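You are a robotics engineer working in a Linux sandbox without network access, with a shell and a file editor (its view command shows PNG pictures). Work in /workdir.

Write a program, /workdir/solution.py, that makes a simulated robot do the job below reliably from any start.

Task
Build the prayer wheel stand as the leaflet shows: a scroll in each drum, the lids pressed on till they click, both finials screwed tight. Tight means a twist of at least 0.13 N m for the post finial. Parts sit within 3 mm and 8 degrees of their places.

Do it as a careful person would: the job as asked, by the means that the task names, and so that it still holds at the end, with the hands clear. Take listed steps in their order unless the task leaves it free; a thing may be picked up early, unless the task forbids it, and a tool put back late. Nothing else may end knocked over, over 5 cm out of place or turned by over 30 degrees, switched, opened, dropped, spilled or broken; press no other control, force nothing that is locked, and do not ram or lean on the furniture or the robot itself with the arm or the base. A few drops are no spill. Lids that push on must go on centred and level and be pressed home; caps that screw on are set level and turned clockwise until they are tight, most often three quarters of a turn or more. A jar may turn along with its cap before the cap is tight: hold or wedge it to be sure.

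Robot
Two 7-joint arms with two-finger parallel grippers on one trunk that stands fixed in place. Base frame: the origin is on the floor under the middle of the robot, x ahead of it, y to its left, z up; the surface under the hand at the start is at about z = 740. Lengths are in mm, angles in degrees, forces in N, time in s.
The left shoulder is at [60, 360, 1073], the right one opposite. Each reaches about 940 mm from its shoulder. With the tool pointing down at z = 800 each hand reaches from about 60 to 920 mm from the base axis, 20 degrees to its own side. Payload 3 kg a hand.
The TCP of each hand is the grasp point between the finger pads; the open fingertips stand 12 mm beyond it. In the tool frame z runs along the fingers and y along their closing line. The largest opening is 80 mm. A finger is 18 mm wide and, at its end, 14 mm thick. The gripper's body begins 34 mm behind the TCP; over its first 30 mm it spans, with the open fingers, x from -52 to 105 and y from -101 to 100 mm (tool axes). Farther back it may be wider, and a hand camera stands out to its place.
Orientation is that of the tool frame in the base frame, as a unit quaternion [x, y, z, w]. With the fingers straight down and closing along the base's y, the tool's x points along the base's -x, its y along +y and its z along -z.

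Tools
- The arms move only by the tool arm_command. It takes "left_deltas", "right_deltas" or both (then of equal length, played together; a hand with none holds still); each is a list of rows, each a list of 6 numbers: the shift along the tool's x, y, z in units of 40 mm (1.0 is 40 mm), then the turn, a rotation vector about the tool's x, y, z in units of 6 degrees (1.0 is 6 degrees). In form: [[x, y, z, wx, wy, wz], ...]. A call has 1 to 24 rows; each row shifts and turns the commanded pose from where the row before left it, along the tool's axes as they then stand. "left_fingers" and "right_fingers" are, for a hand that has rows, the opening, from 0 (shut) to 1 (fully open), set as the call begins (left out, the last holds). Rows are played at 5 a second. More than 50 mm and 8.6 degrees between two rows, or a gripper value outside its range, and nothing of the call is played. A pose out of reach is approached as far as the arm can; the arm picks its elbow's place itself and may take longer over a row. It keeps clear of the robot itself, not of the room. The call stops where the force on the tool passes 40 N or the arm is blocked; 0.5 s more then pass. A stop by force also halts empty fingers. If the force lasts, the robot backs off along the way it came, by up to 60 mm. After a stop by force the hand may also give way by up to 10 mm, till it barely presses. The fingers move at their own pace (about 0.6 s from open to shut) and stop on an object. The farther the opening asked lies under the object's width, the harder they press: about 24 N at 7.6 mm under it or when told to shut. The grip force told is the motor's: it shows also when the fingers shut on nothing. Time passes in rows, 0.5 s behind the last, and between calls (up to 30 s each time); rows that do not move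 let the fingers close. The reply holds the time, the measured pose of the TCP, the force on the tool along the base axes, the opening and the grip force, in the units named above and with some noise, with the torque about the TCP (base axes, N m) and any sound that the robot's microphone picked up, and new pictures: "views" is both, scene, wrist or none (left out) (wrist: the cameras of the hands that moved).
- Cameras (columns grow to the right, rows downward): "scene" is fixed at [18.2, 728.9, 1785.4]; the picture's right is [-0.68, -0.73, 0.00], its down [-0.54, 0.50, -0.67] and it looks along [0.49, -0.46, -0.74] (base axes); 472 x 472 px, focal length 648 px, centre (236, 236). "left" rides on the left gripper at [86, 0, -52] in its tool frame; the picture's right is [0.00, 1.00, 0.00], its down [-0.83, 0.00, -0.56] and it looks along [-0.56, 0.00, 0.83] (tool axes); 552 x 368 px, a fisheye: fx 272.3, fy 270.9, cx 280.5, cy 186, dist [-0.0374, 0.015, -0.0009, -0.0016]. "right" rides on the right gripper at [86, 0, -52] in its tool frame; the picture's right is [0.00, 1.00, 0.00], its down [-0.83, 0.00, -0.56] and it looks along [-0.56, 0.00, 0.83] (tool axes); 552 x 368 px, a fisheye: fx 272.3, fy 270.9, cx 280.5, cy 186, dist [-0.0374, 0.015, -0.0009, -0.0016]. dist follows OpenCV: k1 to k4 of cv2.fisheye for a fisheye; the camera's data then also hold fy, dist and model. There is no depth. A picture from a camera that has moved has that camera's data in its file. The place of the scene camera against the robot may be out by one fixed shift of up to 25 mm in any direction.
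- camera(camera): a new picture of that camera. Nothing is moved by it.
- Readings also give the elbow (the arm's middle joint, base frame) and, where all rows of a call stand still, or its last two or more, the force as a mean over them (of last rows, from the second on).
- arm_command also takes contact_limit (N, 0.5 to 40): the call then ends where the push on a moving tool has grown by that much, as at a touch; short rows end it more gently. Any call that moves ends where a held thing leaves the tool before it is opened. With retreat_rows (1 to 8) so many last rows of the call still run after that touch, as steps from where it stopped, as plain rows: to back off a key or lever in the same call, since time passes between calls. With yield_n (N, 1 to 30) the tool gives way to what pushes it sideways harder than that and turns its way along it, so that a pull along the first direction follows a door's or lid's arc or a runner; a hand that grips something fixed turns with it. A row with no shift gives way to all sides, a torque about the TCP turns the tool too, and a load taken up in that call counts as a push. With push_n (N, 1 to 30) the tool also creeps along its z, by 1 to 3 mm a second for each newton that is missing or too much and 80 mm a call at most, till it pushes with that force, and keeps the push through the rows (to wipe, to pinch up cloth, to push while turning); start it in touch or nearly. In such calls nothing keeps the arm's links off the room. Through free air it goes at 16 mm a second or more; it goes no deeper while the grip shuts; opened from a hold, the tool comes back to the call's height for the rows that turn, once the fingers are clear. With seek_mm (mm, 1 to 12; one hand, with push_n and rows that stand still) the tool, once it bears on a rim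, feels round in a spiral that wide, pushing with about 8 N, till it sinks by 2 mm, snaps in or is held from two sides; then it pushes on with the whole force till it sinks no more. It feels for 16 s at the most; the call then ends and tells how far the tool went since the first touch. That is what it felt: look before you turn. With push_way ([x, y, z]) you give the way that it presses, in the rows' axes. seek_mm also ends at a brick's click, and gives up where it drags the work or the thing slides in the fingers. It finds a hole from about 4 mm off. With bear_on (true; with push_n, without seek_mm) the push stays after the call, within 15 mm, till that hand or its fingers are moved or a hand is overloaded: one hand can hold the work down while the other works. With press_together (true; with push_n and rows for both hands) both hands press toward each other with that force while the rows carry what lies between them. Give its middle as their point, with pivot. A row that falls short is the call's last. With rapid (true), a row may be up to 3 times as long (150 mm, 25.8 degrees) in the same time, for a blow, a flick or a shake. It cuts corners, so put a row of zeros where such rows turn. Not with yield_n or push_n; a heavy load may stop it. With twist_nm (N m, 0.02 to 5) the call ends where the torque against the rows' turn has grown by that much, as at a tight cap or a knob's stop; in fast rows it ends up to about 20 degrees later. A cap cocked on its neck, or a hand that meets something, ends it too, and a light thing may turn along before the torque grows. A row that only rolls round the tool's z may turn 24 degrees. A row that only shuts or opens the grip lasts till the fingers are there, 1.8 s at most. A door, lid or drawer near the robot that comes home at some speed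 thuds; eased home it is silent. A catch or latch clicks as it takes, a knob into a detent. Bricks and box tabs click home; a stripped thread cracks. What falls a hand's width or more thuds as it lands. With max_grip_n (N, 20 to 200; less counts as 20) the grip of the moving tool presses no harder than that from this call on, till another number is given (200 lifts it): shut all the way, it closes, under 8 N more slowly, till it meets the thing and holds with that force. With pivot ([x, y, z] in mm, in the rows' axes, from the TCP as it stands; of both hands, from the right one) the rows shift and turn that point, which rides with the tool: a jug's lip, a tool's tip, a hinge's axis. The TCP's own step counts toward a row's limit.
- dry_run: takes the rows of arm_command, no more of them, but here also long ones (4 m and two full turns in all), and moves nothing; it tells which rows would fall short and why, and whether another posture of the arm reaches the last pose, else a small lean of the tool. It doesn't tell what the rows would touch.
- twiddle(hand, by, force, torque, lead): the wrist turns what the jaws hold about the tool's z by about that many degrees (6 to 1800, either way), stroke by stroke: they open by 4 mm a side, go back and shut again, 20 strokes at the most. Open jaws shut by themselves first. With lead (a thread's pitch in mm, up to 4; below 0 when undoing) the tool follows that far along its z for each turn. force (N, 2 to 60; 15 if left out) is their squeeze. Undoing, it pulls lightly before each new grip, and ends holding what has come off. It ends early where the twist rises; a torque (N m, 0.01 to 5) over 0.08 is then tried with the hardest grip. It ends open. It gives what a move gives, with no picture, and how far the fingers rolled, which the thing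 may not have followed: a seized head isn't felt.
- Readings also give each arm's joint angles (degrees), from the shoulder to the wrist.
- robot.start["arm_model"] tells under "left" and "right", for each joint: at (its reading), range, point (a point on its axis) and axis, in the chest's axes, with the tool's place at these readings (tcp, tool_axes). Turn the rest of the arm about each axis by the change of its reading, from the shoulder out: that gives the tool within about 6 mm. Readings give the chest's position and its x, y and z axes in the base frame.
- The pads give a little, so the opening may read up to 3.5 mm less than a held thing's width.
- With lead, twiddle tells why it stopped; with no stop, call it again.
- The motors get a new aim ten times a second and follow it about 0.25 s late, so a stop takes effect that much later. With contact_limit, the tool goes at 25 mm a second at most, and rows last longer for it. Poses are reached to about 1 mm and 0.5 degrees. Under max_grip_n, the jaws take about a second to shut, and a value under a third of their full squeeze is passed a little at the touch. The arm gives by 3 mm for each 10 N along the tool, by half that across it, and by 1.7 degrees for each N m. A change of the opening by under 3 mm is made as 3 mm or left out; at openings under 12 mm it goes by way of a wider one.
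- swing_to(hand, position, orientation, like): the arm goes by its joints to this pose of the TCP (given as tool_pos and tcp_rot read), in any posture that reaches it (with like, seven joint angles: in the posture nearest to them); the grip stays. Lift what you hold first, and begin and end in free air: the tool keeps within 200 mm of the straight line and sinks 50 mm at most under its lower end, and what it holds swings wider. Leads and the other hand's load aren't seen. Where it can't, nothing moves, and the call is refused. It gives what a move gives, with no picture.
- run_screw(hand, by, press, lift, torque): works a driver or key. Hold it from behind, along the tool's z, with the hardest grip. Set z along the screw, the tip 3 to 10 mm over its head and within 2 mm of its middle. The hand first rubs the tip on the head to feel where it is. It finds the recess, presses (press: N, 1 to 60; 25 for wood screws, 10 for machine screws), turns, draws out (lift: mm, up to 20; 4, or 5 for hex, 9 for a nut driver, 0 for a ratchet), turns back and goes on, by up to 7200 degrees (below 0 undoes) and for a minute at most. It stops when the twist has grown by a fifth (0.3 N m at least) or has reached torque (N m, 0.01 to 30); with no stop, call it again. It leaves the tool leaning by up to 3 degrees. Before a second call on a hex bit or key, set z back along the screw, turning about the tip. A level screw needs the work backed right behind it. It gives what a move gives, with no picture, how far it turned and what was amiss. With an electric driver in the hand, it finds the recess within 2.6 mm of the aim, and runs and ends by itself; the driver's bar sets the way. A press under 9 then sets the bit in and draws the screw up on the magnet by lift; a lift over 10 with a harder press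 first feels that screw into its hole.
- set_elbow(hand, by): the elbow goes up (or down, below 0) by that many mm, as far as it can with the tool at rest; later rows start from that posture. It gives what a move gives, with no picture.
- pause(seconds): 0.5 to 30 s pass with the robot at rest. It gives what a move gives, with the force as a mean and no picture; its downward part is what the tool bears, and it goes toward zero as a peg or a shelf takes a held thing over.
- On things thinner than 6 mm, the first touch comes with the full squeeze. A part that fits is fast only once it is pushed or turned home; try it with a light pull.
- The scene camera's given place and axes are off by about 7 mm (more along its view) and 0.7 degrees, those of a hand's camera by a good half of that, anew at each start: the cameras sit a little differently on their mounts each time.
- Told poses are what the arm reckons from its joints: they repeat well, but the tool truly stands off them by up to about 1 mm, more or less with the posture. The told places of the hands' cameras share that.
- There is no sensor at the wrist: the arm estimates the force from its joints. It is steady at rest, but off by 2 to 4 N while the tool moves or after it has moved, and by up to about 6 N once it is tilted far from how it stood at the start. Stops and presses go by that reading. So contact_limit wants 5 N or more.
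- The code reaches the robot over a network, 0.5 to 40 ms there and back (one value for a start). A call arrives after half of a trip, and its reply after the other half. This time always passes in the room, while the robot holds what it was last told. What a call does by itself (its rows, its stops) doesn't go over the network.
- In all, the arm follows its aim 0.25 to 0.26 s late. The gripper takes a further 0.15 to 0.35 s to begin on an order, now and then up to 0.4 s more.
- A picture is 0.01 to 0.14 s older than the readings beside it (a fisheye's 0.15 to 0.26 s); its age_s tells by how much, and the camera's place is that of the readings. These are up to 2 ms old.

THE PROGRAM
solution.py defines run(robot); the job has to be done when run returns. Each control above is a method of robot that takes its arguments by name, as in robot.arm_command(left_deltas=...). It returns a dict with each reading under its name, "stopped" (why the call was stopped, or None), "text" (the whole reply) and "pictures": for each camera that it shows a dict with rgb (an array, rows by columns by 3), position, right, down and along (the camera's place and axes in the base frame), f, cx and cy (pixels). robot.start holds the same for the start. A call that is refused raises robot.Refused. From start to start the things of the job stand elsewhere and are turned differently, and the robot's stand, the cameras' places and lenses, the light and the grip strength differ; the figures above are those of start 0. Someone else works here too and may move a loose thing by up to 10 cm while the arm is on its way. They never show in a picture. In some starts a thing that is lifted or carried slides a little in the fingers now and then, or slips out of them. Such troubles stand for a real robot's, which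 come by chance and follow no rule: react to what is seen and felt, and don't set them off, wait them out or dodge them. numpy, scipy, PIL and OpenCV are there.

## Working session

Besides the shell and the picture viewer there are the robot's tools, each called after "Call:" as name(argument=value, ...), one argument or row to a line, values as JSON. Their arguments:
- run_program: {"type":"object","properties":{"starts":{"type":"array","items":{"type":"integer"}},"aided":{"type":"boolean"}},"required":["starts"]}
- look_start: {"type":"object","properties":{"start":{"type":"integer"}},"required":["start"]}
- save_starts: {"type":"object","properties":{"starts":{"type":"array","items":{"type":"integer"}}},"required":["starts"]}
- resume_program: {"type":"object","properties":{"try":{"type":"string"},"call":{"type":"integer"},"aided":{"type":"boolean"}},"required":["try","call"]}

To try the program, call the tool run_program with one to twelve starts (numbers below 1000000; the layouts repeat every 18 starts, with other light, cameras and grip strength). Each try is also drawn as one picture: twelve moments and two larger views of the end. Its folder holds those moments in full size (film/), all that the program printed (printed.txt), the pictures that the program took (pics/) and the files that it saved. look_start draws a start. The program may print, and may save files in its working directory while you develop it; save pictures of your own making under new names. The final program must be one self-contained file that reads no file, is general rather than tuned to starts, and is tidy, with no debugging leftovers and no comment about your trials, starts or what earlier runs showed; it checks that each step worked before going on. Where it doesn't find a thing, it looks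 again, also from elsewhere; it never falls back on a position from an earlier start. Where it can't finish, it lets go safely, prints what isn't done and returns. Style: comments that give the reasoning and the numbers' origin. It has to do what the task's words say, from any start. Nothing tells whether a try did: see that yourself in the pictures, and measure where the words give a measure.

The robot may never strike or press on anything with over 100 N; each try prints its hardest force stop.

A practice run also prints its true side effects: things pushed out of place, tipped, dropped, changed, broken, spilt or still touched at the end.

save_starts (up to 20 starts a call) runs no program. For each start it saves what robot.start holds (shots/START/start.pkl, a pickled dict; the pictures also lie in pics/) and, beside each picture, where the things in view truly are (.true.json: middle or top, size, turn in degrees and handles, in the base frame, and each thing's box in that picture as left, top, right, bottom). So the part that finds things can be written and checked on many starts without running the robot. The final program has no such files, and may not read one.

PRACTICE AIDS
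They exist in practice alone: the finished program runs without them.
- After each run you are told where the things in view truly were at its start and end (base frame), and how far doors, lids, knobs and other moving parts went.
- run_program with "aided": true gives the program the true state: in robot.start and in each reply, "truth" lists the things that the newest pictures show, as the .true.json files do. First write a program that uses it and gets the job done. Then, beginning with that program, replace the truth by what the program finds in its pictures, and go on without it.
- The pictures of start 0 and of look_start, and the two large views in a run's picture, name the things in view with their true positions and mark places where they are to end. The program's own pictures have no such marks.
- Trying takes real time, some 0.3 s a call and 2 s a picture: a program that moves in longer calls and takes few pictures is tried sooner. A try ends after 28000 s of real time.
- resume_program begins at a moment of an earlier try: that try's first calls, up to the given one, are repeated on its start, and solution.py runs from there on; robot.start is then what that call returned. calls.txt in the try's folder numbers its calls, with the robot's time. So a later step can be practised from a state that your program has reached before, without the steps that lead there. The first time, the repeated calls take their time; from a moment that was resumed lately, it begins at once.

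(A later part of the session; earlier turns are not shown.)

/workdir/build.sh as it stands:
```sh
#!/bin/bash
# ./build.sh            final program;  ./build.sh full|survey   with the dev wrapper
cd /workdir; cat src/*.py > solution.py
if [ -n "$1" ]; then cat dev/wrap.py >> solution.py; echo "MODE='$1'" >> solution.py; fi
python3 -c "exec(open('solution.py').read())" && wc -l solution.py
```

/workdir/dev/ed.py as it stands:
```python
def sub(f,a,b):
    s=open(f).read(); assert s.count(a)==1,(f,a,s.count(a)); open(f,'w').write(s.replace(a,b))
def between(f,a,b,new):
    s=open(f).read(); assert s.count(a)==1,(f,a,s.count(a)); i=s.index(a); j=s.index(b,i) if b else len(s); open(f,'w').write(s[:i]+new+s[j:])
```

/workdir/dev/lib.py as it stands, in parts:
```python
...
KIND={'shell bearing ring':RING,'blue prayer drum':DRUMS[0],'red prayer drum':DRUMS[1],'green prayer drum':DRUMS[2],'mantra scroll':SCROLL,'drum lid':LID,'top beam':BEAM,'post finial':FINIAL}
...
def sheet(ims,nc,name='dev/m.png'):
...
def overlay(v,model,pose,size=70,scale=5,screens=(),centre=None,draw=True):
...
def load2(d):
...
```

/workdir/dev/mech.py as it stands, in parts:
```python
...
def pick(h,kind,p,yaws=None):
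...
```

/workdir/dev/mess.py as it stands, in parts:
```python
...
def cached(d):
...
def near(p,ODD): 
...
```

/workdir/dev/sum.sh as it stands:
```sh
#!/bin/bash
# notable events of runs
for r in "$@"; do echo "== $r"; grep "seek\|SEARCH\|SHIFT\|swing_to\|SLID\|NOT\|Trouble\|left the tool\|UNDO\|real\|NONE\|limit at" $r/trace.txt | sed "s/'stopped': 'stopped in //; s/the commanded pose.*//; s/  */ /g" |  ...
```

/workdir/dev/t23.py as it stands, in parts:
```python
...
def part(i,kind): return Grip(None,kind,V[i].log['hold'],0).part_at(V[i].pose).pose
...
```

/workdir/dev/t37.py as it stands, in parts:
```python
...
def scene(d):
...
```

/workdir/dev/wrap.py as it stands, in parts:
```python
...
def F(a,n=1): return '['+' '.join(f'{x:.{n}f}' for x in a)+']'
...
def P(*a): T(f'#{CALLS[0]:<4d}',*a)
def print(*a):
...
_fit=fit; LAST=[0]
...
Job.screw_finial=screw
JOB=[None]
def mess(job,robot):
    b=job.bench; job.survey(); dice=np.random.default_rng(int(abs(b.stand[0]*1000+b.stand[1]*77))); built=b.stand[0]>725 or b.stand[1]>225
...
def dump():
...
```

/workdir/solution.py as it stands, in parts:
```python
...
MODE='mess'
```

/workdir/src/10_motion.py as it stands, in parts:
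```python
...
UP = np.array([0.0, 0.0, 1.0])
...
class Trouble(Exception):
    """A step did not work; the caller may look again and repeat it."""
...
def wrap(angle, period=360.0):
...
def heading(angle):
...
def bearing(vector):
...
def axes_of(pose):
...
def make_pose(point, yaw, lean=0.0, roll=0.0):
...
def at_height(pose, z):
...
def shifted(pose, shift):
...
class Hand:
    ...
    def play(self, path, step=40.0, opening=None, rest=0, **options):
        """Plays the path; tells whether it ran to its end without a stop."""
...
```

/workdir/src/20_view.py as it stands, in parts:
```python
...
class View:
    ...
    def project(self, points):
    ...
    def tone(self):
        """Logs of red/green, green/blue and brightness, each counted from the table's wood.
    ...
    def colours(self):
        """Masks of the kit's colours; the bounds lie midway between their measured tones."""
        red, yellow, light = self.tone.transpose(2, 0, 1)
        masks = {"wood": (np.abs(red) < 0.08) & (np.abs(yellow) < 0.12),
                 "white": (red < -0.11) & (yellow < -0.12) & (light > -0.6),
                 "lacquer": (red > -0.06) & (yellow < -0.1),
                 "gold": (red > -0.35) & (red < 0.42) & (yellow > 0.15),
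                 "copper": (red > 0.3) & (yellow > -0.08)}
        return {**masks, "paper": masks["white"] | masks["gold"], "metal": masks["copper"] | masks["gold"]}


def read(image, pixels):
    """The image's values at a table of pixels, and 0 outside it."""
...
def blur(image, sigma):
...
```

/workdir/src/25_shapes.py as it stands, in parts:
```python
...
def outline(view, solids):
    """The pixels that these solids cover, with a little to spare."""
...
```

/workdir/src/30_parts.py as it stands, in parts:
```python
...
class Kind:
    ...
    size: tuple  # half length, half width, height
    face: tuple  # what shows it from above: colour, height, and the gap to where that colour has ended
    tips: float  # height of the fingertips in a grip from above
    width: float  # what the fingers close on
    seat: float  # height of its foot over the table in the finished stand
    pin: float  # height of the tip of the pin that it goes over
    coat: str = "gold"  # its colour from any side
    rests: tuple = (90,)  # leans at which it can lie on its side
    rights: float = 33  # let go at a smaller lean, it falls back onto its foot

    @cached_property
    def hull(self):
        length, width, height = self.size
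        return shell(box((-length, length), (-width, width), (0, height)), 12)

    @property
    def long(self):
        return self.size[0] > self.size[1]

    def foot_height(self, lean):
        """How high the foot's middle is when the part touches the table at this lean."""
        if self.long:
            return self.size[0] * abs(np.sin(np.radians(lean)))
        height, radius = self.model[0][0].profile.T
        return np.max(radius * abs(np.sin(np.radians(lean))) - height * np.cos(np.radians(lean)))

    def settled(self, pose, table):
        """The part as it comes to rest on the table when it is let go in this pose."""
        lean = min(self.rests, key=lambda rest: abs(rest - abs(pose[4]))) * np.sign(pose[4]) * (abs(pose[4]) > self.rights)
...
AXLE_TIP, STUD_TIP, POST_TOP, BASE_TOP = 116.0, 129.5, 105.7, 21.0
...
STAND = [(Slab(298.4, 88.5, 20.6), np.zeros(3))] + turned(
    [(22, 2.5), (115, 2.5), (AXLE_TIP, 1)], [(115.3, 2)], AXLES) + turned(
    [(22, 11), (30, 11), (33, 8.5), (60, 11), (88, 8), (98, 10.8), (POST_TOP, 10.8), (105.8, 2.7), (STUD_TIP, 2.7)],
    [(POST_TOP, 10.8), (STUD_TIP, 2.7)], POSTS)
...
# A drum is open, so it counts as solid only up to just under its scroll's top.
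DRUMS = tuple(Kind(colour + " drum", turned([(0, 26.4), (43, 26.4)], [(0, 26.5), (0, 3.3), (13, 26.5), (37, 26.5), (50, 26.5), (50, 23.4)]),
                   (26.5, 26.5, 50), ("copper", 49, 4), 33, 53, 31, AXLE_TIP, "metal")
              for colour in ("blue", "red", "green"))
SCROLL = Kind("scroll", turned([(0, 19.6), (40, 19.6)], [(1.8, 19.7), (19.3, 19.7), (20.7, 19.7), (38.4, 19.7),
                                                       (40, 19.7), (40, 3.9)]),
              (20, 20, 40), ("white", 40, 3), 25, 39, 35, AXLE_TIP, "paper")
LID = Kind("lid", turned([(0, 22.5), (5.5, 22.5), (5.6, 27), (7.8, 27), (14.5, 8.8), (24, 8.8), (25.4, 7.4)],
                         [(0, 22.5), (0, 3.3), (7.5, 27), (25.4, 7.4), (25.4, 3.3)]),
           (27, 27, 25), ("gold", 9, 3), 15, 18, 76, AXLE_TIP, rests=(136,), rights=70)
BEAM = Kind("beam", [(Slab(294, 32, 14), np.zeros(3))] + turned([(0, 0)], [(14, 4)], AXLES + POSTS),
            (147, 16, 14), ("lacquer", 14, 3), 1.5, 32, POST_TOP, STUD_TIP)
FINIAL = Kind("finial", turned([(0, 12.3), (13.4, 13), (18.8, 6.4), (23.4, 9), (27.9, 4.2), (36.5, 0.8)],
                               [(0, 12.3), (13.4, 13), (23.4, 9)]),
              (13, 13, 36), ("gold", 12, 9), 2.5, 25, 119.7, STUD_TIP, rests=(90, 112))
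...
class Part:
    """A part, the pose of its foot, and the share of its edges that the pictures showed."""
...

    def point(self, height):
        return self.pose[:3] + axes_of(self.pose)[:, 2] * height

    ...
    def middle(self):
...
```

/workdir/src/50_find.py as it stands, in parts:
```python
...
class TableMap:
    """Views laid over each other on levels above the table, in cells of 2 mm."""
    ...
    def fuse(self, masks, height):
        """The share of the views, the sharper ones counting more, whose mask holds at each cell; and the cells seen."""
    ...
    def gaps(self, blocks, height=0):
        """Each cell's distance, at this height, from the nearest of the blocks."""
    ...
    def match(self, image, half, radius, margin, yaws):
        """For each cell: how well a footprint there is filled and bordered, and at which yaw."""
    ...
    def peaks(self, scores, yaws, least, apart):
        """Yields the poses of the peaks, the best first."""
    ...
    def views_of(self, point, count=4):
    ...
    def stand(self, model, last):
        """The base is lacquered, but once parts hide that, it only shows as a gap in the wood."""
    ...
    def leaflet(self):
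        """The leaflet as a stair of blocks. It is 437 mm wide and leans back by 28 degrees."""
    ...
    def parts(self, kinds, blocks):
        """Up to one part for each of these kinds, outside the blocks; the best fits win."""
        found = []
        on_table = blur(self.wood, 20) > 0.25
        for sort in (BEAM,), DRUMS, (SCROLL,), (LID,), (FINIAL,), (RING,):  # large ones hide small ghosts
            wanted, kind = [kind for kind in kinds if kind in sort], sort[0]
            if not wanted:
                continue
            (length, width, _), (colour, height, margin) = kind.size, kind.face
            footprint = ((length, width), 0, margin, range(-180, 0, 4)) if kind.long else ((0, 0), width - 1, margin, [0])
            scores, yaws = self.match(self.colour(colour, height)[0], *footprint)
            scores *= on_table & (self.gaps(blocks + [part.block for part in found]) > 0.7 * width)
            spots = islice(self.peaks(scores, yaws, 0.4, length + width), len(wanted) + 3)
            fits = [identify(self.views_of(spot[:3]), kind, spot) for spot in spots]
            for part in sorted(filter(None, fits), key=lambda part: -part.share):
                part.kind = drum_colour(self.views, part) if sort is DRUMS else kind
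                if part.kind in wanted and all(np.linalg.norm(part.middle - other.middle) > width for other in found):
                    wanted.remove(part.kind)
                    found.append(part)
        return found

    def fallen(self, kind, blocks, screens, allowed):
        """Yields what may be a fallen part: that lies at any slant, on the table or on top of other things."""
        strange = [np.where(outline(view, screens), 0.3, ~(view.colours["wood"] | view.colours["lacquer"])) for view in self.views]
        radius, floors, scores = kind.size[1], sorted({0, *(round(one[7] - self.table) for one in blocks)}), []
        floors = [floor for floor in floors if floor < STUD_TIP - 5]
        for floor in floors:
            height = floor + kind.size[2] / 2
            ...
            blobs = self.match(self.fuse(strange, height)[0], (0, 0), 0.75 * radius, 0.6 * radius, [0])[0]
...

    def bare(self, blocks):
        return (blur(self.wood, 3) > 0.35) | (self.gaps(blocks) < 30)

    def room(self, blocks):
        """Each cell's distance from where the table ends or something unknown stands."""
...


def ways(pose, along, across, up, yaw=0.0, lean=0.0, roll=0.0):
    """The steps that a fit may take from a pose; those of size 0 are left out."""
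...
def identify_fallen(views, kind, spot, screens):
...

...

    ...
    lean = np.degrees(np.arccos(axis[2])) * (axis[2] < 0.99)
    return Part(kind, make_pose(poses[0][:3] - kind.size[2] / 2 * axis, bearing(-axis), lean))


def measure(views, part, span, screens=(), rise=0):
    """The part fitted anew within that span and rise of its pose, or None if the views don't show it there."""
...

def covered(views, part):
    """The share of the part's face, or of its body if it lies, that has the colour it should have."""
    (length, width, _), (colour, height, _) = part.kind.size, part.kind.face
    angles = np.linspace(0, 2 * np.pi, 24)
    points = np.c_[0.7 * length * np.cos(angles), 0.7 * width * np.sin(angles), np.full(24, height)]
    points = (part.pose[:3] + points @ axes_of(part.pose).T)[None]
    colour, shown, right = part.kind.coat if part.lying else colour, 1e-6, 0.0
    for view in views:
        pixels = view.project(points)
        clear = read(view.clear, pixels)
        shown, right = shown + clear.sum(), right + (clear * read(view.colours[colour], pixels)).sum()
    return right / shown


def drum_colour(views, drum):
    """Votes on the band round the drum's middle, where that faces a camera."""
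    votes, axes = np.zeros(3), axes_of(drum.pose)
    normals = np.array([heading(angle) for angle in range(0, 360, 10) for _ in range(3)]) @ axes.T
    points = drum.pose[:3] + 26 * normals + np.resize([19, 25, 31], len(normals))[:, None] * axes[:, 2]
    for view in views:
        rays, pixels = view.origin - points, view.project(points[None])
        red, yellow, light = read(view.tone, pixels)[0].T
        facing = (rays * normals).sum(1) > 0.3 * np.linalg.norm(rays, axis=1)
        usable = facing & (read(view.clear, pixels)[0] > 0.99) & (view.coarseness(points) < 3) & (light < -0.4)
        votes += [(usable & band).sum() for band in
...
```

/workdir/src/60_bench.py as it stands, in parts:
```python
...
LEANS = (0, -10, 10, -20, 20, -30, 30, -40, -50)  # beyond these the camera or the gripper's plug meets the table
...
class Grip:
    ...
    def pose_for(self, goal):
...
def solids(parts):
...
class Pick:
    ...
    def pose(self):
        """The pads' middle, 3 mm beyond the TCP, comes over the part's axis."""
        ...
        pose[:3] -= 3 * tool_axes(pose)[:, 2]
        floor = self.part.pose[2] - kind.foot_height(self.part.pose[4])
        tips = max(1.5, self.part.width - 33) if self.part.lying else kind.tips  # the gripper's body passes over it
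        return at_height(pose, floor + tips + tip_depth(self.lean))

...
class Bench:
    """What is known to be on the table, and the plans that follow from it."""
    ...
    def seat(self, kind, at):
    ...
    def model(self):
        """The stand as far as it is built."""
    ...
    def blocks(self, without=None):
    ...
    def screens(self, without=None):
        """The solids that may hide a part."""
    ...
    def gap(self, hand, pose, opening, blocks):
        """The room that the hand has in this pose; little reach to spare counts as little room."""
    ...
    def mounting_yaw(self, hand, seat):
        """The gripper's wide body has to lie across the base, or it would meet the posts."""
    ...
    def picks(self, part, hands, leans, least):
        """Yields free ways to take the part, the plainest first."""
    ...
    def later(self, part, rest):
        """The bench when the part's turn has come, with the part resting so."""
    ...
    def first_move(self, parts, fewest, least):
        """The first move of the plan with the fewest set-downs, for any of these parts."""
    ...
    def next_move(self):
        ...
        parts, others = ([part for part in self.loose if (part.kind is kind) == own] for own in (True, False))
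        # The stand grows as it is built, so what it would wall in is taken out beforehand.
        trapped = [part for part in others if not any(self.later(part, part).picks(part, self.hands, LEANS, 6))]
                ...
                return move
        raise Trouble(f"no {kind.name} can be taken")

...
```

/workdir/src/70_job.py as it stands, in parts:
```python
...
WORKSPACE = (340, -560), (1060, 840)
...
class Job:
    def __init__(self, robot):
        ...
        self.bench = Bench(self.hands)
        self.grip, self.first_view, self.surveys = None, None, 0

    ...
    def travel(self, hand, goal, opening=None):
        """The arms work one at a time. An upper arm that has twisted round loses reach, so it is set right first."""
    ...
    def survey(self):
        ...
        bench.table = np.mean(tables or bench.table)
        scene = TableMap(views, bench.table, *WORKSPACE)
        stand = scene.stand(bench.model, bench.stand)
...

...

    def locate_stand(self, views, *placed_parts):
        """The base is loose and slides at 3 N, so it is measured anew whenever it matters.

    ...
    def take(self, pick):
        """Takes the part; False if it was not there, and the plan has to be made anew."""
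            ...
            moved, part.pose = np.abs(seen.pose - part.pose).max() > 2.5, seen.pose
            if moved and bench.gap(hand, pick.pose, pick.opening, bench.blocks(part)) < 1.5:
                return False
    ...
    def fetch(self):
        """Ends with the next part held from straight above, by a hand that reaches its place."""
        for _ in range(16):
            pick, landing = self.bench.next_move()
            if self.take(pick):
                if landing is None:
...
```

```bash
cd /workdir && python3 - <<'EOF'
exec(open('dev/ed.py').read())
f='src/50_find.py'
between(f,'    def fallen(self','    def bare(self','''    def fallen(self, kind, bench):
        """The best fit of this kind to what nothing known explains. It may lie anyhow, and on top of other things."""
        blocks, screens, (_, radius, height) = bench.blocks(), bench.screens(), kind.size
        known = solids(part for part in bench.loose + bench.mounted if part.kind is not BEAM)
        strange = [np.where(outline(view, known), 0.3, view.colours["foreign"]) for view in self.views]
        reach = np.min([np.linalg.norm((self.grid - hand.shoulder)[..., :2], axis=2) for hand in bench.hands], axis=0)
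        allowed = (blur(np.float32(self.bare(blocks)), 20) > 0.5) & (self.gaps(bench.leaflet) > radius) & (reach < 850)
        floors, scores = (0, BASE_TOP, LID.seat + 5, FINIAL.seat), []  # the table, the base, the drums, the beam
        for floor in floors:
            borne = floor == 0 or self.gaps([one for one in blocks if one[5] + one[6] > 15], floor - 1) < radius / 2
            blobs = self.match(self.fuse(strange, floor + height / 2)[0], (0, 0), 0.75 * radius, 0.6 * radius, [0])[0]
            scores.append(blobs * (allowed & borne & (self.gaps(blocks, floor + height / 2) > 0.4 * radius)))
        spots = self.peaks(np.max(scores, 0), np.take(floors, np.argmax(scores, 0)), 0.2, 1.5 * radius)
        fits = [identify_fallen(self.views_of(spot[:3], 5), kind, spot[:3] + spot[3] * UP, screens)
                for spot in islice(spots, 6)]
        return max((part for part in fits if part and part.floor > self.table - 4
                    and gaps(part.middle[None], np.array(blocks)).min() > 0.3 * radius
                    and (kind not in DRUMS or drum_colour(self.views, part) is kind)),
                   key=lambda part: part.share, default=None)

''')
sub(f,'''    return Part(kind, make_pose(poses[0][:3] - kind.size[2] / 2 * axis, bearing(-axis), lean))
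''','''    return measure(views, Part(kind, make_pose(poses[0][:3] - kind.size[2] / 2 * axis, bearing(-axis), lean)), 1, screens)
''')
between(f,'def covered(','def drum_colour','''def covered(views, part):
    """The share of the part's face, or of its body if it lies, that has the colour it should have."""
    (length, width, tall), (colour, heights, _) = part.kind.size, part.kind.face
    if part.lying:
        colour, heights = part.kind.coat, np.resize([0.15, 0.35, 0.6, 0.85], 24) * tall
        length = width = np.interp(heights, *part.kind.model[0][0].profile.T)
    angles = np.linspace(0, 2 * np.pi, 24)
    points = np.c_[0.7 * length * np.cos(angles), 0.7 * width * np.sin(angles), np.resize(heights, 24)]
    pixels = [view.project(part.pose[:3] + points[None] @ axes_of(part.pose).T) for view in views]
    shown = np.array([read(view.clear, spots) for view, spots in zip(views, pixels)])
    return (shown * [read(view.colours[colour], spots) for view, spots in zip(views, pixels)]).sum() / (shown.sum() + 1e-6)


def upside_down(view, part):
    """From close above, a drum shows its dark inside and a scroll the lines of its turns."""
    if part.lying or not part.kind.mark:
        return False
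    *radii, least = part.kind.mark
    circles = [[part.point(part.kind.size[2]) + radius * heading(angle) for angle in range(0, 360, 10)] for radius in radii]
    dark, light = read(view.tone[..., 2], view.project(np.array(circles)))
    return np.median(light - dark) < least


''')
f='src/30_parts.py'
sub(f,'''    rights: float = 33  # let go at a smaller lean, it falls back onto its foot
''','''    rights: float = 33  # let go at a smaller lean, it falls back onto its foot
    mark: tuple = ()  # radii of a dark and a light circle on its top, and under half of their usual contrast
''')
sub(f,'31, AXLE_TIP, "metal")','31, AXLE_TIP, "foreign", mark=(20, 25, 0.2))')
sub(f,'35, AXLE_TIP, "paper")','35, AXLE_TIP, "paper", mark=(12, 14, 0.05))')
sub(f,'''    def point(self, height):''','''    @property
    def floor(self):
        """The level of its lowest point."""
        return self.pose[2] - self.kind.foot_height(self.pose[4])

    def point(self, height):''')
f='src/20_view.py'
sub(f,'"metal": masks["copper"] | masks["gold"]}','"foreign": ~(masks["wood"] | masks["lacquer"])}')
f='src/60_bench.py'
sub(f,'''        floor = self.part.pose[2] - kind.foot_height(self.part.pose[4])
''','')
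sub(f,'at_height(pose, floor + tips','at_height(pose, self.part.floor + tips')
EOF
cat > dev/t43.py <<'EOF'
exec(open('/workdir/dev/mess.py').read())
_if=identify_fallen; _fit=fit; LAST=[0]
def fit(*a,**k):
    LAST[0]=_fit(*a,**k); return LAST[0]
def identify_fallen(views,kind,spot,screens):
    r=_if(views,kind,spot,screens); q=Part(kind,*LAST[0])
    if r or near(q.middle,ODD)[:4]==[n for n,k in KIND.items() if k is kind][0][:4]: print('        ','ok' if r else 'no',spot.round(),f'lean {q.pose[4]:.0f} yaw {q.pose[3]:.0f} share {q.share:.2f} cov {covered(views,q):.2f} floor {q.floor-B.table:.1f}',near(q.middle,ODD),flush=True)
    return r
for d in sys.argv[1:]:
    B,M,ODD=cached(d); print(d,[(t['name'][:9],t['tilt']) for t in ODD])
    for kind in sorted(B.missing,key=lambda k:-k.size[1]*k.size[2]):
        p=M.fallen(kind,B); print('  ',kind.name,'->',p and near(p.middle,ODD))
        if p: B.loose.append(p)
    pickle.dump([(p.kind.name,p.pose) for p in B.loose],open(f'/workdir/dev/found_{d}.pkl','wb'))
EOF
export OMP_NUM_THREADS=1; (python3 dev/t43.py 026_start29 026_start30 > dev/a.txt 2>&1 &  python3 dev/t43.py 026_start32 026_start33 026_start35 > dev/b.txt 2>&1; wait); cat dev/a.txt dev/b.txt
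```

```text
026_start29 [('shell bea', 0), ('blue pray', 0), ('shell bea', 0), ('red praye', 90), ('shell bea', 0), ('green pra', 90), ('drum lid', 16)]
         ok [526. 312. 740.] lean 91 yaw -0 share 0.68 cov 0.96 floor -1.2 green prayer t90 d[-0. -0. -1.]
         ok [422. 712. 740.] lean 121 yaw 179 share 0.74 cov 1.00 floor 2.4 -
         ok [516.  64. 740.] lean 91 yaw 12 share 0.68 cov 0.90 floor -0.8 red prayer d t90 d[ 0.  0. -1.]
         ok [560.  86. 740.] lean 72 yaw 18 share 0.55 cov 0.90 floor -18.5 drum lid t16 d[-24.  -5.  -3.]
         ok [648. 156. 761.] lean 0 yaw 29 share 0.66 cov 0.82 floor 21.7 blue prayer  t0 d[ 0. -0.  0.]
         ok [432. 100. 740.] lean 136 yaw 180 share 0.58 cov 1.00 floor -3.5 -
   blue drum -> blue prayer  t0 d[ 0. -0.  0.]
         ok [526. 312. 740.] lean 91 yaw -0 share 0.68 cov 0.96 floor -1.2 green prayer t90 d[-0. -0. -1.]
         ok [422. 712. 740.] lean 121 yaw 179 share 0.74 cov 1.00 floor 2.4 -
         ok [516.  64. 740.] lean 91 yaw 12 share 0.68 cov 0.90 floor -0.8 red prayer d t90 d[ 0.  0. -1.]
         ok [562.  90. 740.] lean 71 yaw 179 share 0.53 cov 0.52 floor 3.6 drum lid t16 d[ 2.  6. 19.]
         ok [432. 100. 740.] lean 136 yaw 180 share 0.58 cov 1.00 floor -3.5 -
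         ok [432.  12. 740.] lean 136 yaw 179 share 0.54 cov 1.00 floor -4.2 -
   red drum -> red prayer d t90 d[ 0.  0. -1.]
         ok [526. 312. 740.] lean 91 yaw -0 share 0.68 cov 0.96 floor -1.2 green prayer t90 d[-0. -0. -1.]
         ok [422. 712. 740.] lean 121 yaw 179 share 0.74 cov 1.00 floor 2.4 -
         ok [566.  92. 740.] lean 71 yaw 180 share 0.53 cov 0.62 floor -7.5 drum lid t16 d[ 6. 11.  8.]
         ok [432. 100. 740.] lean 136 yaw 180 share 0.58 cov 1.00 floor -3.5 -
         ok [432.  12. 740.] lean 136 yaw 179 share 0.54 cov 1.00 floor -4.2 -
   green drum -> green prayer t90 d[-0. -0. -1.]
         ok [566.  84. 740.] lean 16 yaw 117 share 0.76 cov 0.91 floor -1.3 drum lid t16 d[-0.  0. -1.]
   lid -> drum lid t16 d[-0.  0. -1.]
         ok [606. 332. 761.] lean 0 yaw 104 share 0.97 cov 1.00 floor 21.9 shell bearin t0 d[-0.  0.  1.]
         ok [636. 200. 761.] lean 0 yaw -8 share 0.98 cov 0.92 floor 21.6 shell bearin t0 d[-0. -0.  0.]
   ring -> shell bearin t0 d[-0. -0.  0.]
         ok [606. 332. 761.] lean 0 yaw 104 share 0.97 cov 1.00 floor 21.9 shell bearin t0 d[-0.  0.  1.]
         no [612. 194. 761.] lean 110 yaw -179 share 0.71 cov 0.00 floor 21.0 shell bearin t0 d[-28.  -8.   7.]
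   ring -> shell bearin t0 d[-0.  0.  1.]
         no [612. 194. 761.] lean 110 yaw -179 share 0.71 cov 0.00 floor 21.0 shell bearin t0 d[-28.  -8.   7.]
   ring -> None
026_start30 [('mantra sc', 90), ('drum lid', 173), ('drum lid', 37), ('drum lid', 168)]
         ok [556. 394. 740.] lean 90 yaw 168 share 0.77 cov 0.94 floor -0.9 mantra scrol t90 d[ 1. -0.  0.]
         ok [552. 314. 740.] lean 148 yaw 88 share 0.53 cov 0.93 floor -13.3 drum lid t173 d[-1. -7.  0.]
         ok [568. 180. 740.] lean 13 yaw -52 share 0.53 cov 0.83 floor -16.2 drum lid t168 d[-0. -2. -6.]
   scroll -> mantra scrol t90 d[ 1. -0.  0.]
         ok [554. 318. 740.] lean 172 yaw -12 share 0.74 cov 0.79 floor -0.7 drum lid t173 d[ 0. -0. -0.]
         ok [564.  96. 740.] lean 39 yaw -177 share 0.68 cov 0.96 floor -0.7 drum lid t37 d[-1.  0.  1.]
         ok [574. 184. 740.] lean 168 yaw 164 share 0.83 cov 0.73 floor 0.4 drum lid t168 d[-0.  0.  1.]
         ok [604. 130. 761.] lean 119 yaw -3 share 0.55 cov 0.76 floor 28.7 -
         ok [602. 214. 761.] lean 64 yaw -179 share 0.61 cov 0.55 floor 30.4 -
   lid -> drum lid t168 d[-0.  0.  1.]
         ok [554. 318. 740.] lean 172 yaw -12 share 0.74 cov 0.79 floor -0.7 drum lid t173 d[ 0. -0. -0.]
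         ok [564.  96. 740.] lean 39 yaw -177 share 0.68 cov 0.96 floor -0.7 drum lid t37 d[-1.  0.  1.]
         ok [606. 236. 761.] lean 64 yaw -180 share 0.60 cov 0.55 floor 30.1 -
   lid -> drum lid t173 d[ 0. -0. -0.]
         ok [564.  96. 740.] lean 39 yaw -177 share 0.68 cov 0.96 floor -0.7 drum lid t37 d[-1.  0.  1.]
         ok [606. 236. 761.] lean 64 yaw -180 share 0.60 cov 0.55 floor 30.1 -
   lid -> drum lid t37 d[-1.  0.  1.]
026_start32 [('blue pray', 90), ('red praye', 12), ('green pra', 30), ('drum lid', 0)]
         ok [536.  28. 740.] lean 30 yaw 2 share 0.61 cov 0.97 floor 0.3 green prayer t30 d[-1.  1. -0.]
         ok [594. -28. 740.] lean 12 yaw 6 share 0.72 cov 0.91 floor 13.6 red prayer d t12 d[-1.  2. -1.]
         ok [510. 262. 740.] lean 91 yaw 27 share 0.71 cov 0.81 floor -0.8 blue prayer  t90 d[-1.  2. -1.]
         ok [484. 230. 740.] lean 88 yaw 27 share 0.68 cov 0.81 floor -1.3 blue prayer  t90 d[-1.  1. -1.]
   blue drum -> blue prayer  t90 d[-1.  2. -1.]
         ok [536.  28. 740.] lean 30 yaw 2 share 0.61 cov 0.97 floor 0.3 green prayer t30 d[-1.  1. -0.]
         ok [594. -28. 740.] lean 12 yaw 6 share 0.72 cov 0.91 floor 13.6 red prayer d t12 d[-1.  2. -1.]
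   red drum -> red prayer d t12 d[-1.  2. -1.]
         ok [538.  24. 761.] lean 26 yaw 3 share 0.57 cov 0.97 floor 0.6 green prayer t30 d[-2.  1. -1.]
   green drum -> green prayer t30 d[-2.  1. -1.]
         ok [604. 100. 761.] lean 0 yaw 39 share 0.78 cov 0.94 floor 22.1 drum lid t0 d[-1.  1.  0.]
   lid -> drum lid t0 d[-1.  1.  0.]
026_start33 [('mantra sc', 90), ('mantra sc', 180), ('drum lid', 134), ('drum lid', 135)]
         ok [570. 370. 740.] lean 90 yaw -89 share 0.75 cov 0.89 floor 0.8 mantra scrol t90 d[ 0. -0.  2.]
         ok [422. 812. 740.] lean 121 yaw -76 share 0.78 cov 1.00 floor -8.7 -
   scroll -> mantra scrol t90 d[ 0. -0.  2.]
         ok [422. 812. 740.] lean 121 yaw -76 share 0.78 cov 1.00 floor -8.7 -
   scroll -> None
         ok [558. 246. 740.] lean 130 yaw -109 share 0.54 cov 0.58 floor -3.3 drum lid t134 d[ 1.  1. -1.]
         ok [572. 300. 740.] lean 134 yaw 90 share 0.71 cov 0.85 floor -0.8 drum lid t135 d[ 0. -0.  1.]
   lid -> drum lid t135 d[ 0. -0.  1.]
         ok [560. 252. 740.] lean 130 yaw -109 share 0.54 cov 0.58 floor -3.3 drum lid t134 d[ 1.  1. -1.]
         ok [602. 370. 761.] lean 119 yaw 1 share 0.55 cov 0.50 floor 14.0 mantra scrol t90 d[30.  2. 16.]
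   lid -> mantra scrol t90 d[30.  2. 16.]
026_start35 [('blue pray', 0), ('red praye', 90), ('mantra sc', 0), ('green pra', 90)]
         ok [562. 190. 741.] lean 91 yaw -0 share 0.73 cov 0.99 floor -1.8 green prayer t90 d[ 0.  1. -2.]
         ok [598. -46. 741.] lean 92 yaw -2 share 0.66 cov 0.88 floor 11.0 red prayer d t90 d[ 1.  0. -1.]
         ok [844. 148. 762.] lean 139 yaw -31 share 0.53 cov 0.52 floor 25.6 -
         ok [708. 144. 762.] lean 0 yaw -109 share 0.61 cov 0.71 floor 20.9 blue prayer  t0 d[ 0.  0. -1.]
   blue drum -> blue prayer  t0 d[ 0.  0. -1.]
         ok [562. 190. 741.] lean 91 yaw -0 share 0.73 cov 0.99 floor -1.8 green prayer t90 d[ 0.  1. -2.]
         ok [598. -46. 741.] lean 92 yaw -2 share 0.66 cov 0.88 floor 11.0 red prayer d t90 d[ 1.  0. -1.]
         ok [844. 148. 762.] lean 139 yaw -31 share 0.53 cov 0.52 floor 25.6 -
   red drum -> red prayer d t90 d[ 1.  0. -1.]
         ok [562. 190. 741.] lean 91 yaw -0 share 0.73 cov 0.99 floor -1.8 green prayer t90 d[ 0.  1. -2.]
         ok [844. 148. 762.] lean 139 yaw -31 share 0.53 cov 0.52 floor 25.6 -
         ok [786. 802. 741.] lean 151 yaw 90 share 0.54 cov 0.99 floor -6.6 -
   green drum -> green prayer t90 d[ 0.  1. -2.]
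         ok [654.  80. 762.] lean 0 yaw 83 share 0.87 cov 1.00 floor 21.8 mantra scrol t0 d[0. 1. 0.]
         ok [646. 118. 762.] lean 0 yaw 77 share 0.80 cov 1.00 floor 21.6 mantra scrol t0 d[1. 2. 0.]
   scroll -> mantra scrol t0 d[0. 1. 0.]
```

```bash
cd /workdir && cat > dev/t46.py <<'EOF'
exec(open('/workdir/dev/mess.py').read())
B,M,ODD=cached('026_start33'); c=np.array([564,281,760.]); views=M.views_of(c,5)
sheet([overlay(v,STAND,B.stand,50,3,centre=v.project(c),draw=False) for v in views],5)
p=Part(SCROLL,make_pose((564,281,740.3),0)); pose,share=fit(views[:4],SCROLL.model,p.pose,ways(p.pose,6,6,0)); print(pose,share,covered(views,Part(SCROLL,pose)),[upside_down(v,Part(SCROLL,pose)) for v in views])
EOF
python3 dev/t46.py
```

```text
[564.48 281.19 740.3    0.     0.     0.  ] 0.782608695652174 1.0 [np.True_, np.True_, np.True_, np.True_, np.True_]
```

View /workdir/dev/m.png

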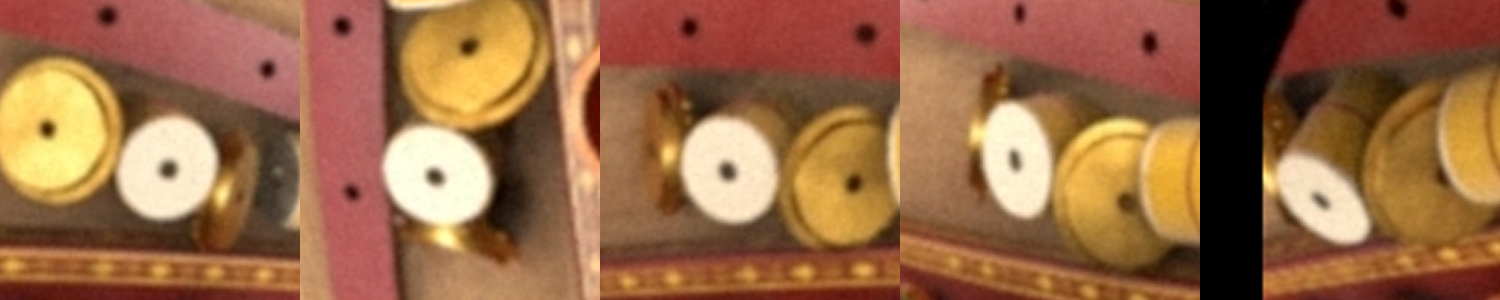

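```bash
cd /workdir && python3 - <<'EOF'
exec(open('dev/ed.py').read())
f='src/50_find.py'
sub(f,'''        found = []
        on_table = blur(self.wood, 20) > 0.25
''','''        found, on_table = [], self.on_table(blocks)
''')
sub(f,'(blur(np.float32(self.bare(blocks)), 20) > 0.5) & (self','self.on_table(blocks) & (self')
sub(f,'''    def room(self, blocks):''','''    def on_table(self, blocks):
        """The table's wood, with the holes that things leave in it closed."""
        return cv2.morphologyEx(np.pad(np.uint8(self.bare(blocks)), 60), cv2.MORPH_CLOSE, np.ones((55, 55)))[60:-60, 60:-60] > 0

    def room(self, blocks):''')
f='src/70_job.py'
sub(f,'self.grip, self.first_view, self.surveys = None, None, 0','self.grip = self.first_view = self.scene = None\n        self.surveys = 0')
sub(f,'scene = TableMap(views, bench.table, *WORKSPACE)','self.scene = scene = TableMap(views, bench.table, *WORKSPACE)')
sub(f,'''    def locate_stand(self''','''    def find_fallen(self):
        """What the last survey did not find standing on the table is sought once in all other postures."""
        scene, self.scene = self.scene, None
        for kind in self.bench.missing if scene else ():
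            if part := scene.fallen(kind, self.bench):
                self.bench.loose.append(part)

    def locate_stand(self''')
sub(f,'''            if moved and bench.gap(''','''            if upside_down(views[0], part):
                part.pose = make_pose(part.point(part.kind.size[2]), pick.yaw, 180)
                return False
            if moved and bench.gap(''')
sub(f,'''        for _ in range(16):
            pick, landing''','''        for _ in range(16):
            self.find_fallen()
            pick, landing''')
f='src/60_bench.py'
between(f,'        # The stand grows as it is built','        raise Trouble(f"no {kind.name} can be taken")','''        perched = [part for part in self.loose if part.floor > self.table + 6]
        # The stand grows as it is built, so what it would wall in is taken out beforehand.
        trapped = [part for part in others if not any(self.later(part, part).picks(part, self.hands, LEANS, 6))]
        near = [other for other in others if any(np.linalg.norm(other.middle - part.middle) < 130 for part in parts)]
        for choice in (perched, 1, 1), (trapped, 1, 3), (parts, 0, 3), (near, 1, 3), (parts, 0, 0):
            if move := self.first_move(*choice):
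                return move
''')
EOF
cat > dev/t47.py <<'EOF'
# regression: first surveys of recorded runs against the truth
exec(open('/workdir/dev/lib.py').read())
for d in sys.argv[1:]:
    d=d.split('/')[-1]; V,D=load2(d); views=V[:18]; B=Bench([]); B.table=D['table']; M=TableMap(views,B.table,*WORKSPACE)
    B.stand=M.stand(B.model,None); B.leaflet=M.leaflet(); B.loose=M.parts(B.missing,B.blocks())
    T=[t for v in views for t in v.truth if t['name'] in KIND]
    e=[(min(np.linalg.norm((p.middle-t['centre'])[:2]) for t in T if KIND[t['name']] is p.kind),p) for p in B.loose]
    print(d,'missing',[k.name for k in B.missing],'worst',[(p.kind.name,round(x,1)) for x,p in sorted(e,key=lambda a:-a[0])[:3]],'least share',[(p.kind.name,round(p.share,2)) for p in sorted(B.loose,key=lambda p:p.share)[:2]],flush=True)
EOF
sed -i 's/np.float64//g' dev/t47.py; export OMP_NUM_THREADS=1; (python3 dev/t47.py runs/02[34]_start* runs/026_start{29,30,32} > dev/a.txt 2>&1 &  python3 dev/t47.py runs/025_start* runs/026_start{33,35} > dev/b.txt 2>&1; wait); cat dev/a.txt dev/b.txt | sed 's/np.float64//g'
```

```text
023_start2 missing [] worst [('lid', (1.8)), ('ring', (1.4)), ('blue drum', (1.3))] least share [('blue drum', (0.62)), ('red drum', (0.69))]
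023_start5 missing [] worst [('ring', (2.0)), ('lid', (1.9)), ('finial', (1.6))] least share [('red drum', (0.68)), ('blue drum', (0.71))]
024_start13 missing [] worst [('blue drum', (1.4)), ('red drum', (1.1)), ('finial', (0.9))] least share [('red drum', (0.7)), ('green drum', (0.72))]
024_start16 missing [] worst [('blue drum', (1.4)), ('scroll', (1.1)), ('green drum', (1.0))] least share [('green drum', (0.66)), ('red drum', (0.66))]
024_start3 missing [] worst [('green drum', (1.0)), ('scroll', (0.9)), ('blue drum', (0.7))] least share [('green drum', (0.65)), ('blue drum', (0.7))]
024_start9 missing [] worst [('lid', (1.2)), ('scroll', (1.1)), ('ring', (1.1))] least share [('green drum', (0.61)), ('blue drum', (0.64))]
026_start29 missing [] worst [('ring', (1.6)), ('lid', (1.1)), ('ring', (1.0))] least share [('green drum', (0.64)), ('blue drum', (0.67))]
026_start30 missing [] worst [('finial', (1.4)), ('ring', (1.0)), ('ring', (0.9))] least share [('blue drum', (0.61)), ('lid', (0.68))]
026_start32 missing [] worst [('lid', (1.9)), ('ring', (1.7)), ('ring', (1.7))] least share [('blue drum', (0.65)), ('green drum', (0.68))]
025_start18 missing [] worst [('ring', (1.1)), ('ring', (0.9)), ('finial', (0.9))] least share [('blue drum', (0.67)), ('red drum', (0.69))]
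025_start19 missing [] worst [('green drum', (0.9)), ('blue drum', (0.8)), ('scroll', (0.8))] least share [('blue drum', (0.66)), ('red drum', (0.68))]
025_start22 missing [] worst [('ring', (2.2)), ('finial', (1.9)), ('ring', (1.7))] least share [('green drum', (0.65)), ('blue drum', (0.67))]
025_start24 missing [] worst [('ring', (1.8)), ('finial', (1.6)), ('lid', (1.4))] least share [('red drum', (0.59)), ('green drum', (0.61))]
025_start25 missing [] worst [('ring', (1.6)), ('ring', (1.4)), ('ring', (1.3))] least share [('red drum', (0.67)), ('green drum', (0.7))]
025_start26 missing [] worst [('ring', (1.4)), ('lid', (1.3)), ('ring', (1.3))] least share [('red drum', (0.66)), ('blue drum', (0.67))]
026_start33 missing [] worst [('green drum', (1.3)), ('scroll', (1.1)), ('red drum', (1.1))] least share [('red drum', (0.66)), ('blue drum', (0.68))]
026_start35 missing [] worst [('finial', (1.5)), ('green drum', (1.4)), ('scroll', (1.2))] least share [('green drum', (0.68)), ('finial', (0.68))]
```

```bash
cd /workdir && cat > dev/t48.py <<'EOF'
exec(open('/workdir/dev/lib.py').read())
H=np.arange(-3,53,0.5); G=[]; ims=[]
for d in sorted(glob.glob('/workdir/runs/02[45]_start*')):
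    V,D=load2(d.split('/')[-1]); l=D['log'][19]; 
    for v in V[:18]:
        for k,p in l['loose']:
            if 'drum' in k:
                r=v.origin-p[:3]; a=bearing(r); el=np.degrees(np.arctan2(r[2]-25,np.hypot(*r[:2])))
                if el<50 and np.linalg.norm(r)<260:
                    g=p[:3]+np.array([[26.4*heading(a+b)+h*UP for b in range(-30,31,2)] for h in H]); px=v.project(g)
                    if read(v.clear,px).min()<.99: continue
                    im=read(v.smooth,px); G.append(np.median(np.linalg.norm(np.gradient(im,axis=0),axis=2),axis=1))
                    if len(ims)<24: ims.append(cv2.resize(im[::-1],None,fx=2,fy=3))
G=np.array(G); print(len(G)); m=np.median(G,0)
print([(float(h),round(float(x),1)) for h,x,a,b in zip(H[1:],m[1:],m,m[2:]) if x>a and x>b]); sheet(ims,24)
EOF
python3 dev/t48.py
```

```text
9
[(0.0, 11.2), (1.5, 9.8), (3.5, 6.6), (6.0, 5.3), (8.0, 2.5), (9.0, 2.7), (11.0, 6.6), (12.0, 6.8), (14.5, 12.4), (20.0, 4.5), (21.5, 4.4), (23.5, 2.3), (27.0, 4.7), (29.5, 9.0), (36.0, 16.9), (38.5, 8.4), (39.5, 4.0), (42.5, 2.2), (43.5, 2.5), (46.5, 1.2), (52.0, 10.2)]
```

View /workdir/dev/m.png

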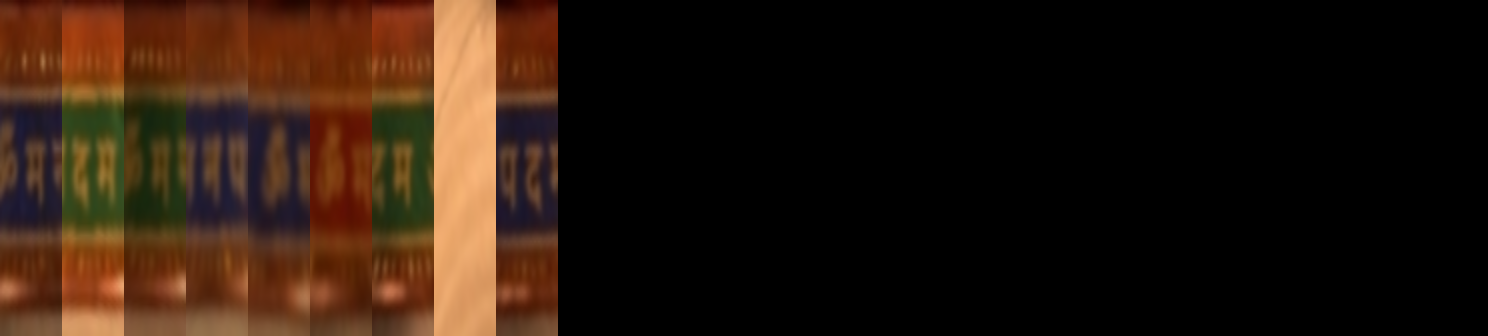

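```bash
cd /workdir && sed -i 's/(13, 26.5), (37, 26.5)/(14.3, 26.5), (35.8, 26.5)/' src/30_parts.py && export OMP_NUM_THREADS=1 && (python3 dev/t47.py runs/023_start2 runs/024_start9 runs/026_start30 > dev/a.txt 2>&1 &  python3 dev/t47.py runs/025_start24 runs/025_start22 runs/025_start26 > dev/b.txt 2>&1; wait); cat dev/a.txt dev/b.txt | sed 's/np.float64//g'; python3 dev/t45.py | tail -3
python3 - <<'EOF'
exec(open('dev/ed.py').read())
f='dev/wrap.py'
sub(f,'JOB=[None]\n','''JOB=[None]; DROPS={}
_thread=Job.thread
def thread(s,at):
    b,g=s.bench,s.grip
    if MODE=='drop' and not DROPS:
        dice=np.random.default_rng(int(abs(b.stand[0]*1000+b.stand[1]*77))); DROPS[-1]=0
        for lo,hi in ((0,3),(3,6),(6,9),(9,12),(13,15)): DROPS[int(dice.integers(lo,hi))]=(dice.choice([20,35,45,52,58]),dice.uniform(-40,40))
    if b.done in DROPS:
        across,along=DROPS.pop(b.done); yaw=b.mounting_yaw(g.hand,b.seat(g.kind,at)); at2=np.clip(at+along,-125,125)
        goal=g.pose_for(make_pose(b.stand[:3]+at2*heading(b.stand[3])+across*b.front+(g.kind.pin+30)*UP,yaw))
        s.travel(g.hand,shifted(goal,40*b.front)); g.hand.play([goal],opening=g.opening,rest=4); s.grip=None
        P('DROP',g.kind.name,round(at2),across,g.hand.reply.get('heard')); raise Trouble('dropped on purpose')
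    return _thread(s,at)
Job.thread=thread
_fallen=TableMap.fallen
def fallen(s,kind,bench):
    r=_fallen(s,kind,bench); T_=[t for v in s.views for t in v.truth if KIND.get(t['name']) is kind and not any(np.linalg.norm(q.middle-t['centre'])<5 for q in bench.loose+bench.mounted)]
    P('FALLEN',kind.name,r and (F(r.middle,0),F(r.pose[3:5],0),round(r.share,2),round(r.floor-bench.table)),'truth',{(tuple(t['centre']),t['tilt']) for t in T_},'pics',s.views[0].idx); return r
TableMap.fallen=fallen
_ud=upside_down
def upside_down(v,p):
    r=_ud(v,p)
    if r: P('UPSIDE DOWN pic',v.idx)
    return r
''')
sub('dev/sum.sh','seek\\|','seek\\|FALLEN\\|DROP\\|UPSIDE\\|')
EOF
./build.sh drop
```

```text
023_start2 missing [] worst [('lid', (1.8)), ('ring', (1.4)), ('blue drum', (1.3))] least share [('blue drum', (0.65)), ('red drum', (0.68))]
024_start9 missing [] worst [('lid', (1.2)), ('scroll', (1.1)), ('ring', (1.1))] least share [('green drum', (0.61)), ('blue drum', (0.65))]
026_start30 missing [] worst [('finial', (1.4)), ('ring', (1.0)), ('ring', (0.9))] least share [('blue drum', (0.62)), ('lid', (0.68))]
025_start24 missing [] worst [('ring', (1.8)), ('finial', (1.6)), ('lid', (1.4))] least share [('red drum', (0.61)), ('green drum', (0.61))]
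025_start22 missing [] worst [('ring', (2.2)), ('finial', (1.9)), ('ring', (1.7))] least share [('green drum', (0.66)), ('blue drum', (0.69))]
025_start26 missing [] worst [('ring', (1.4)), ('lid', (1.3)), ('ring', (1.3))] least share [('red drum', (0.67)), ('blue drum', (0.67))]
drum [0.64 0.72 0.77 0.87]
roll [0.8  0.82 0.87 0.9 ]
lid [0.78 0.83 0.88 0.94]
1608 solution.py
```

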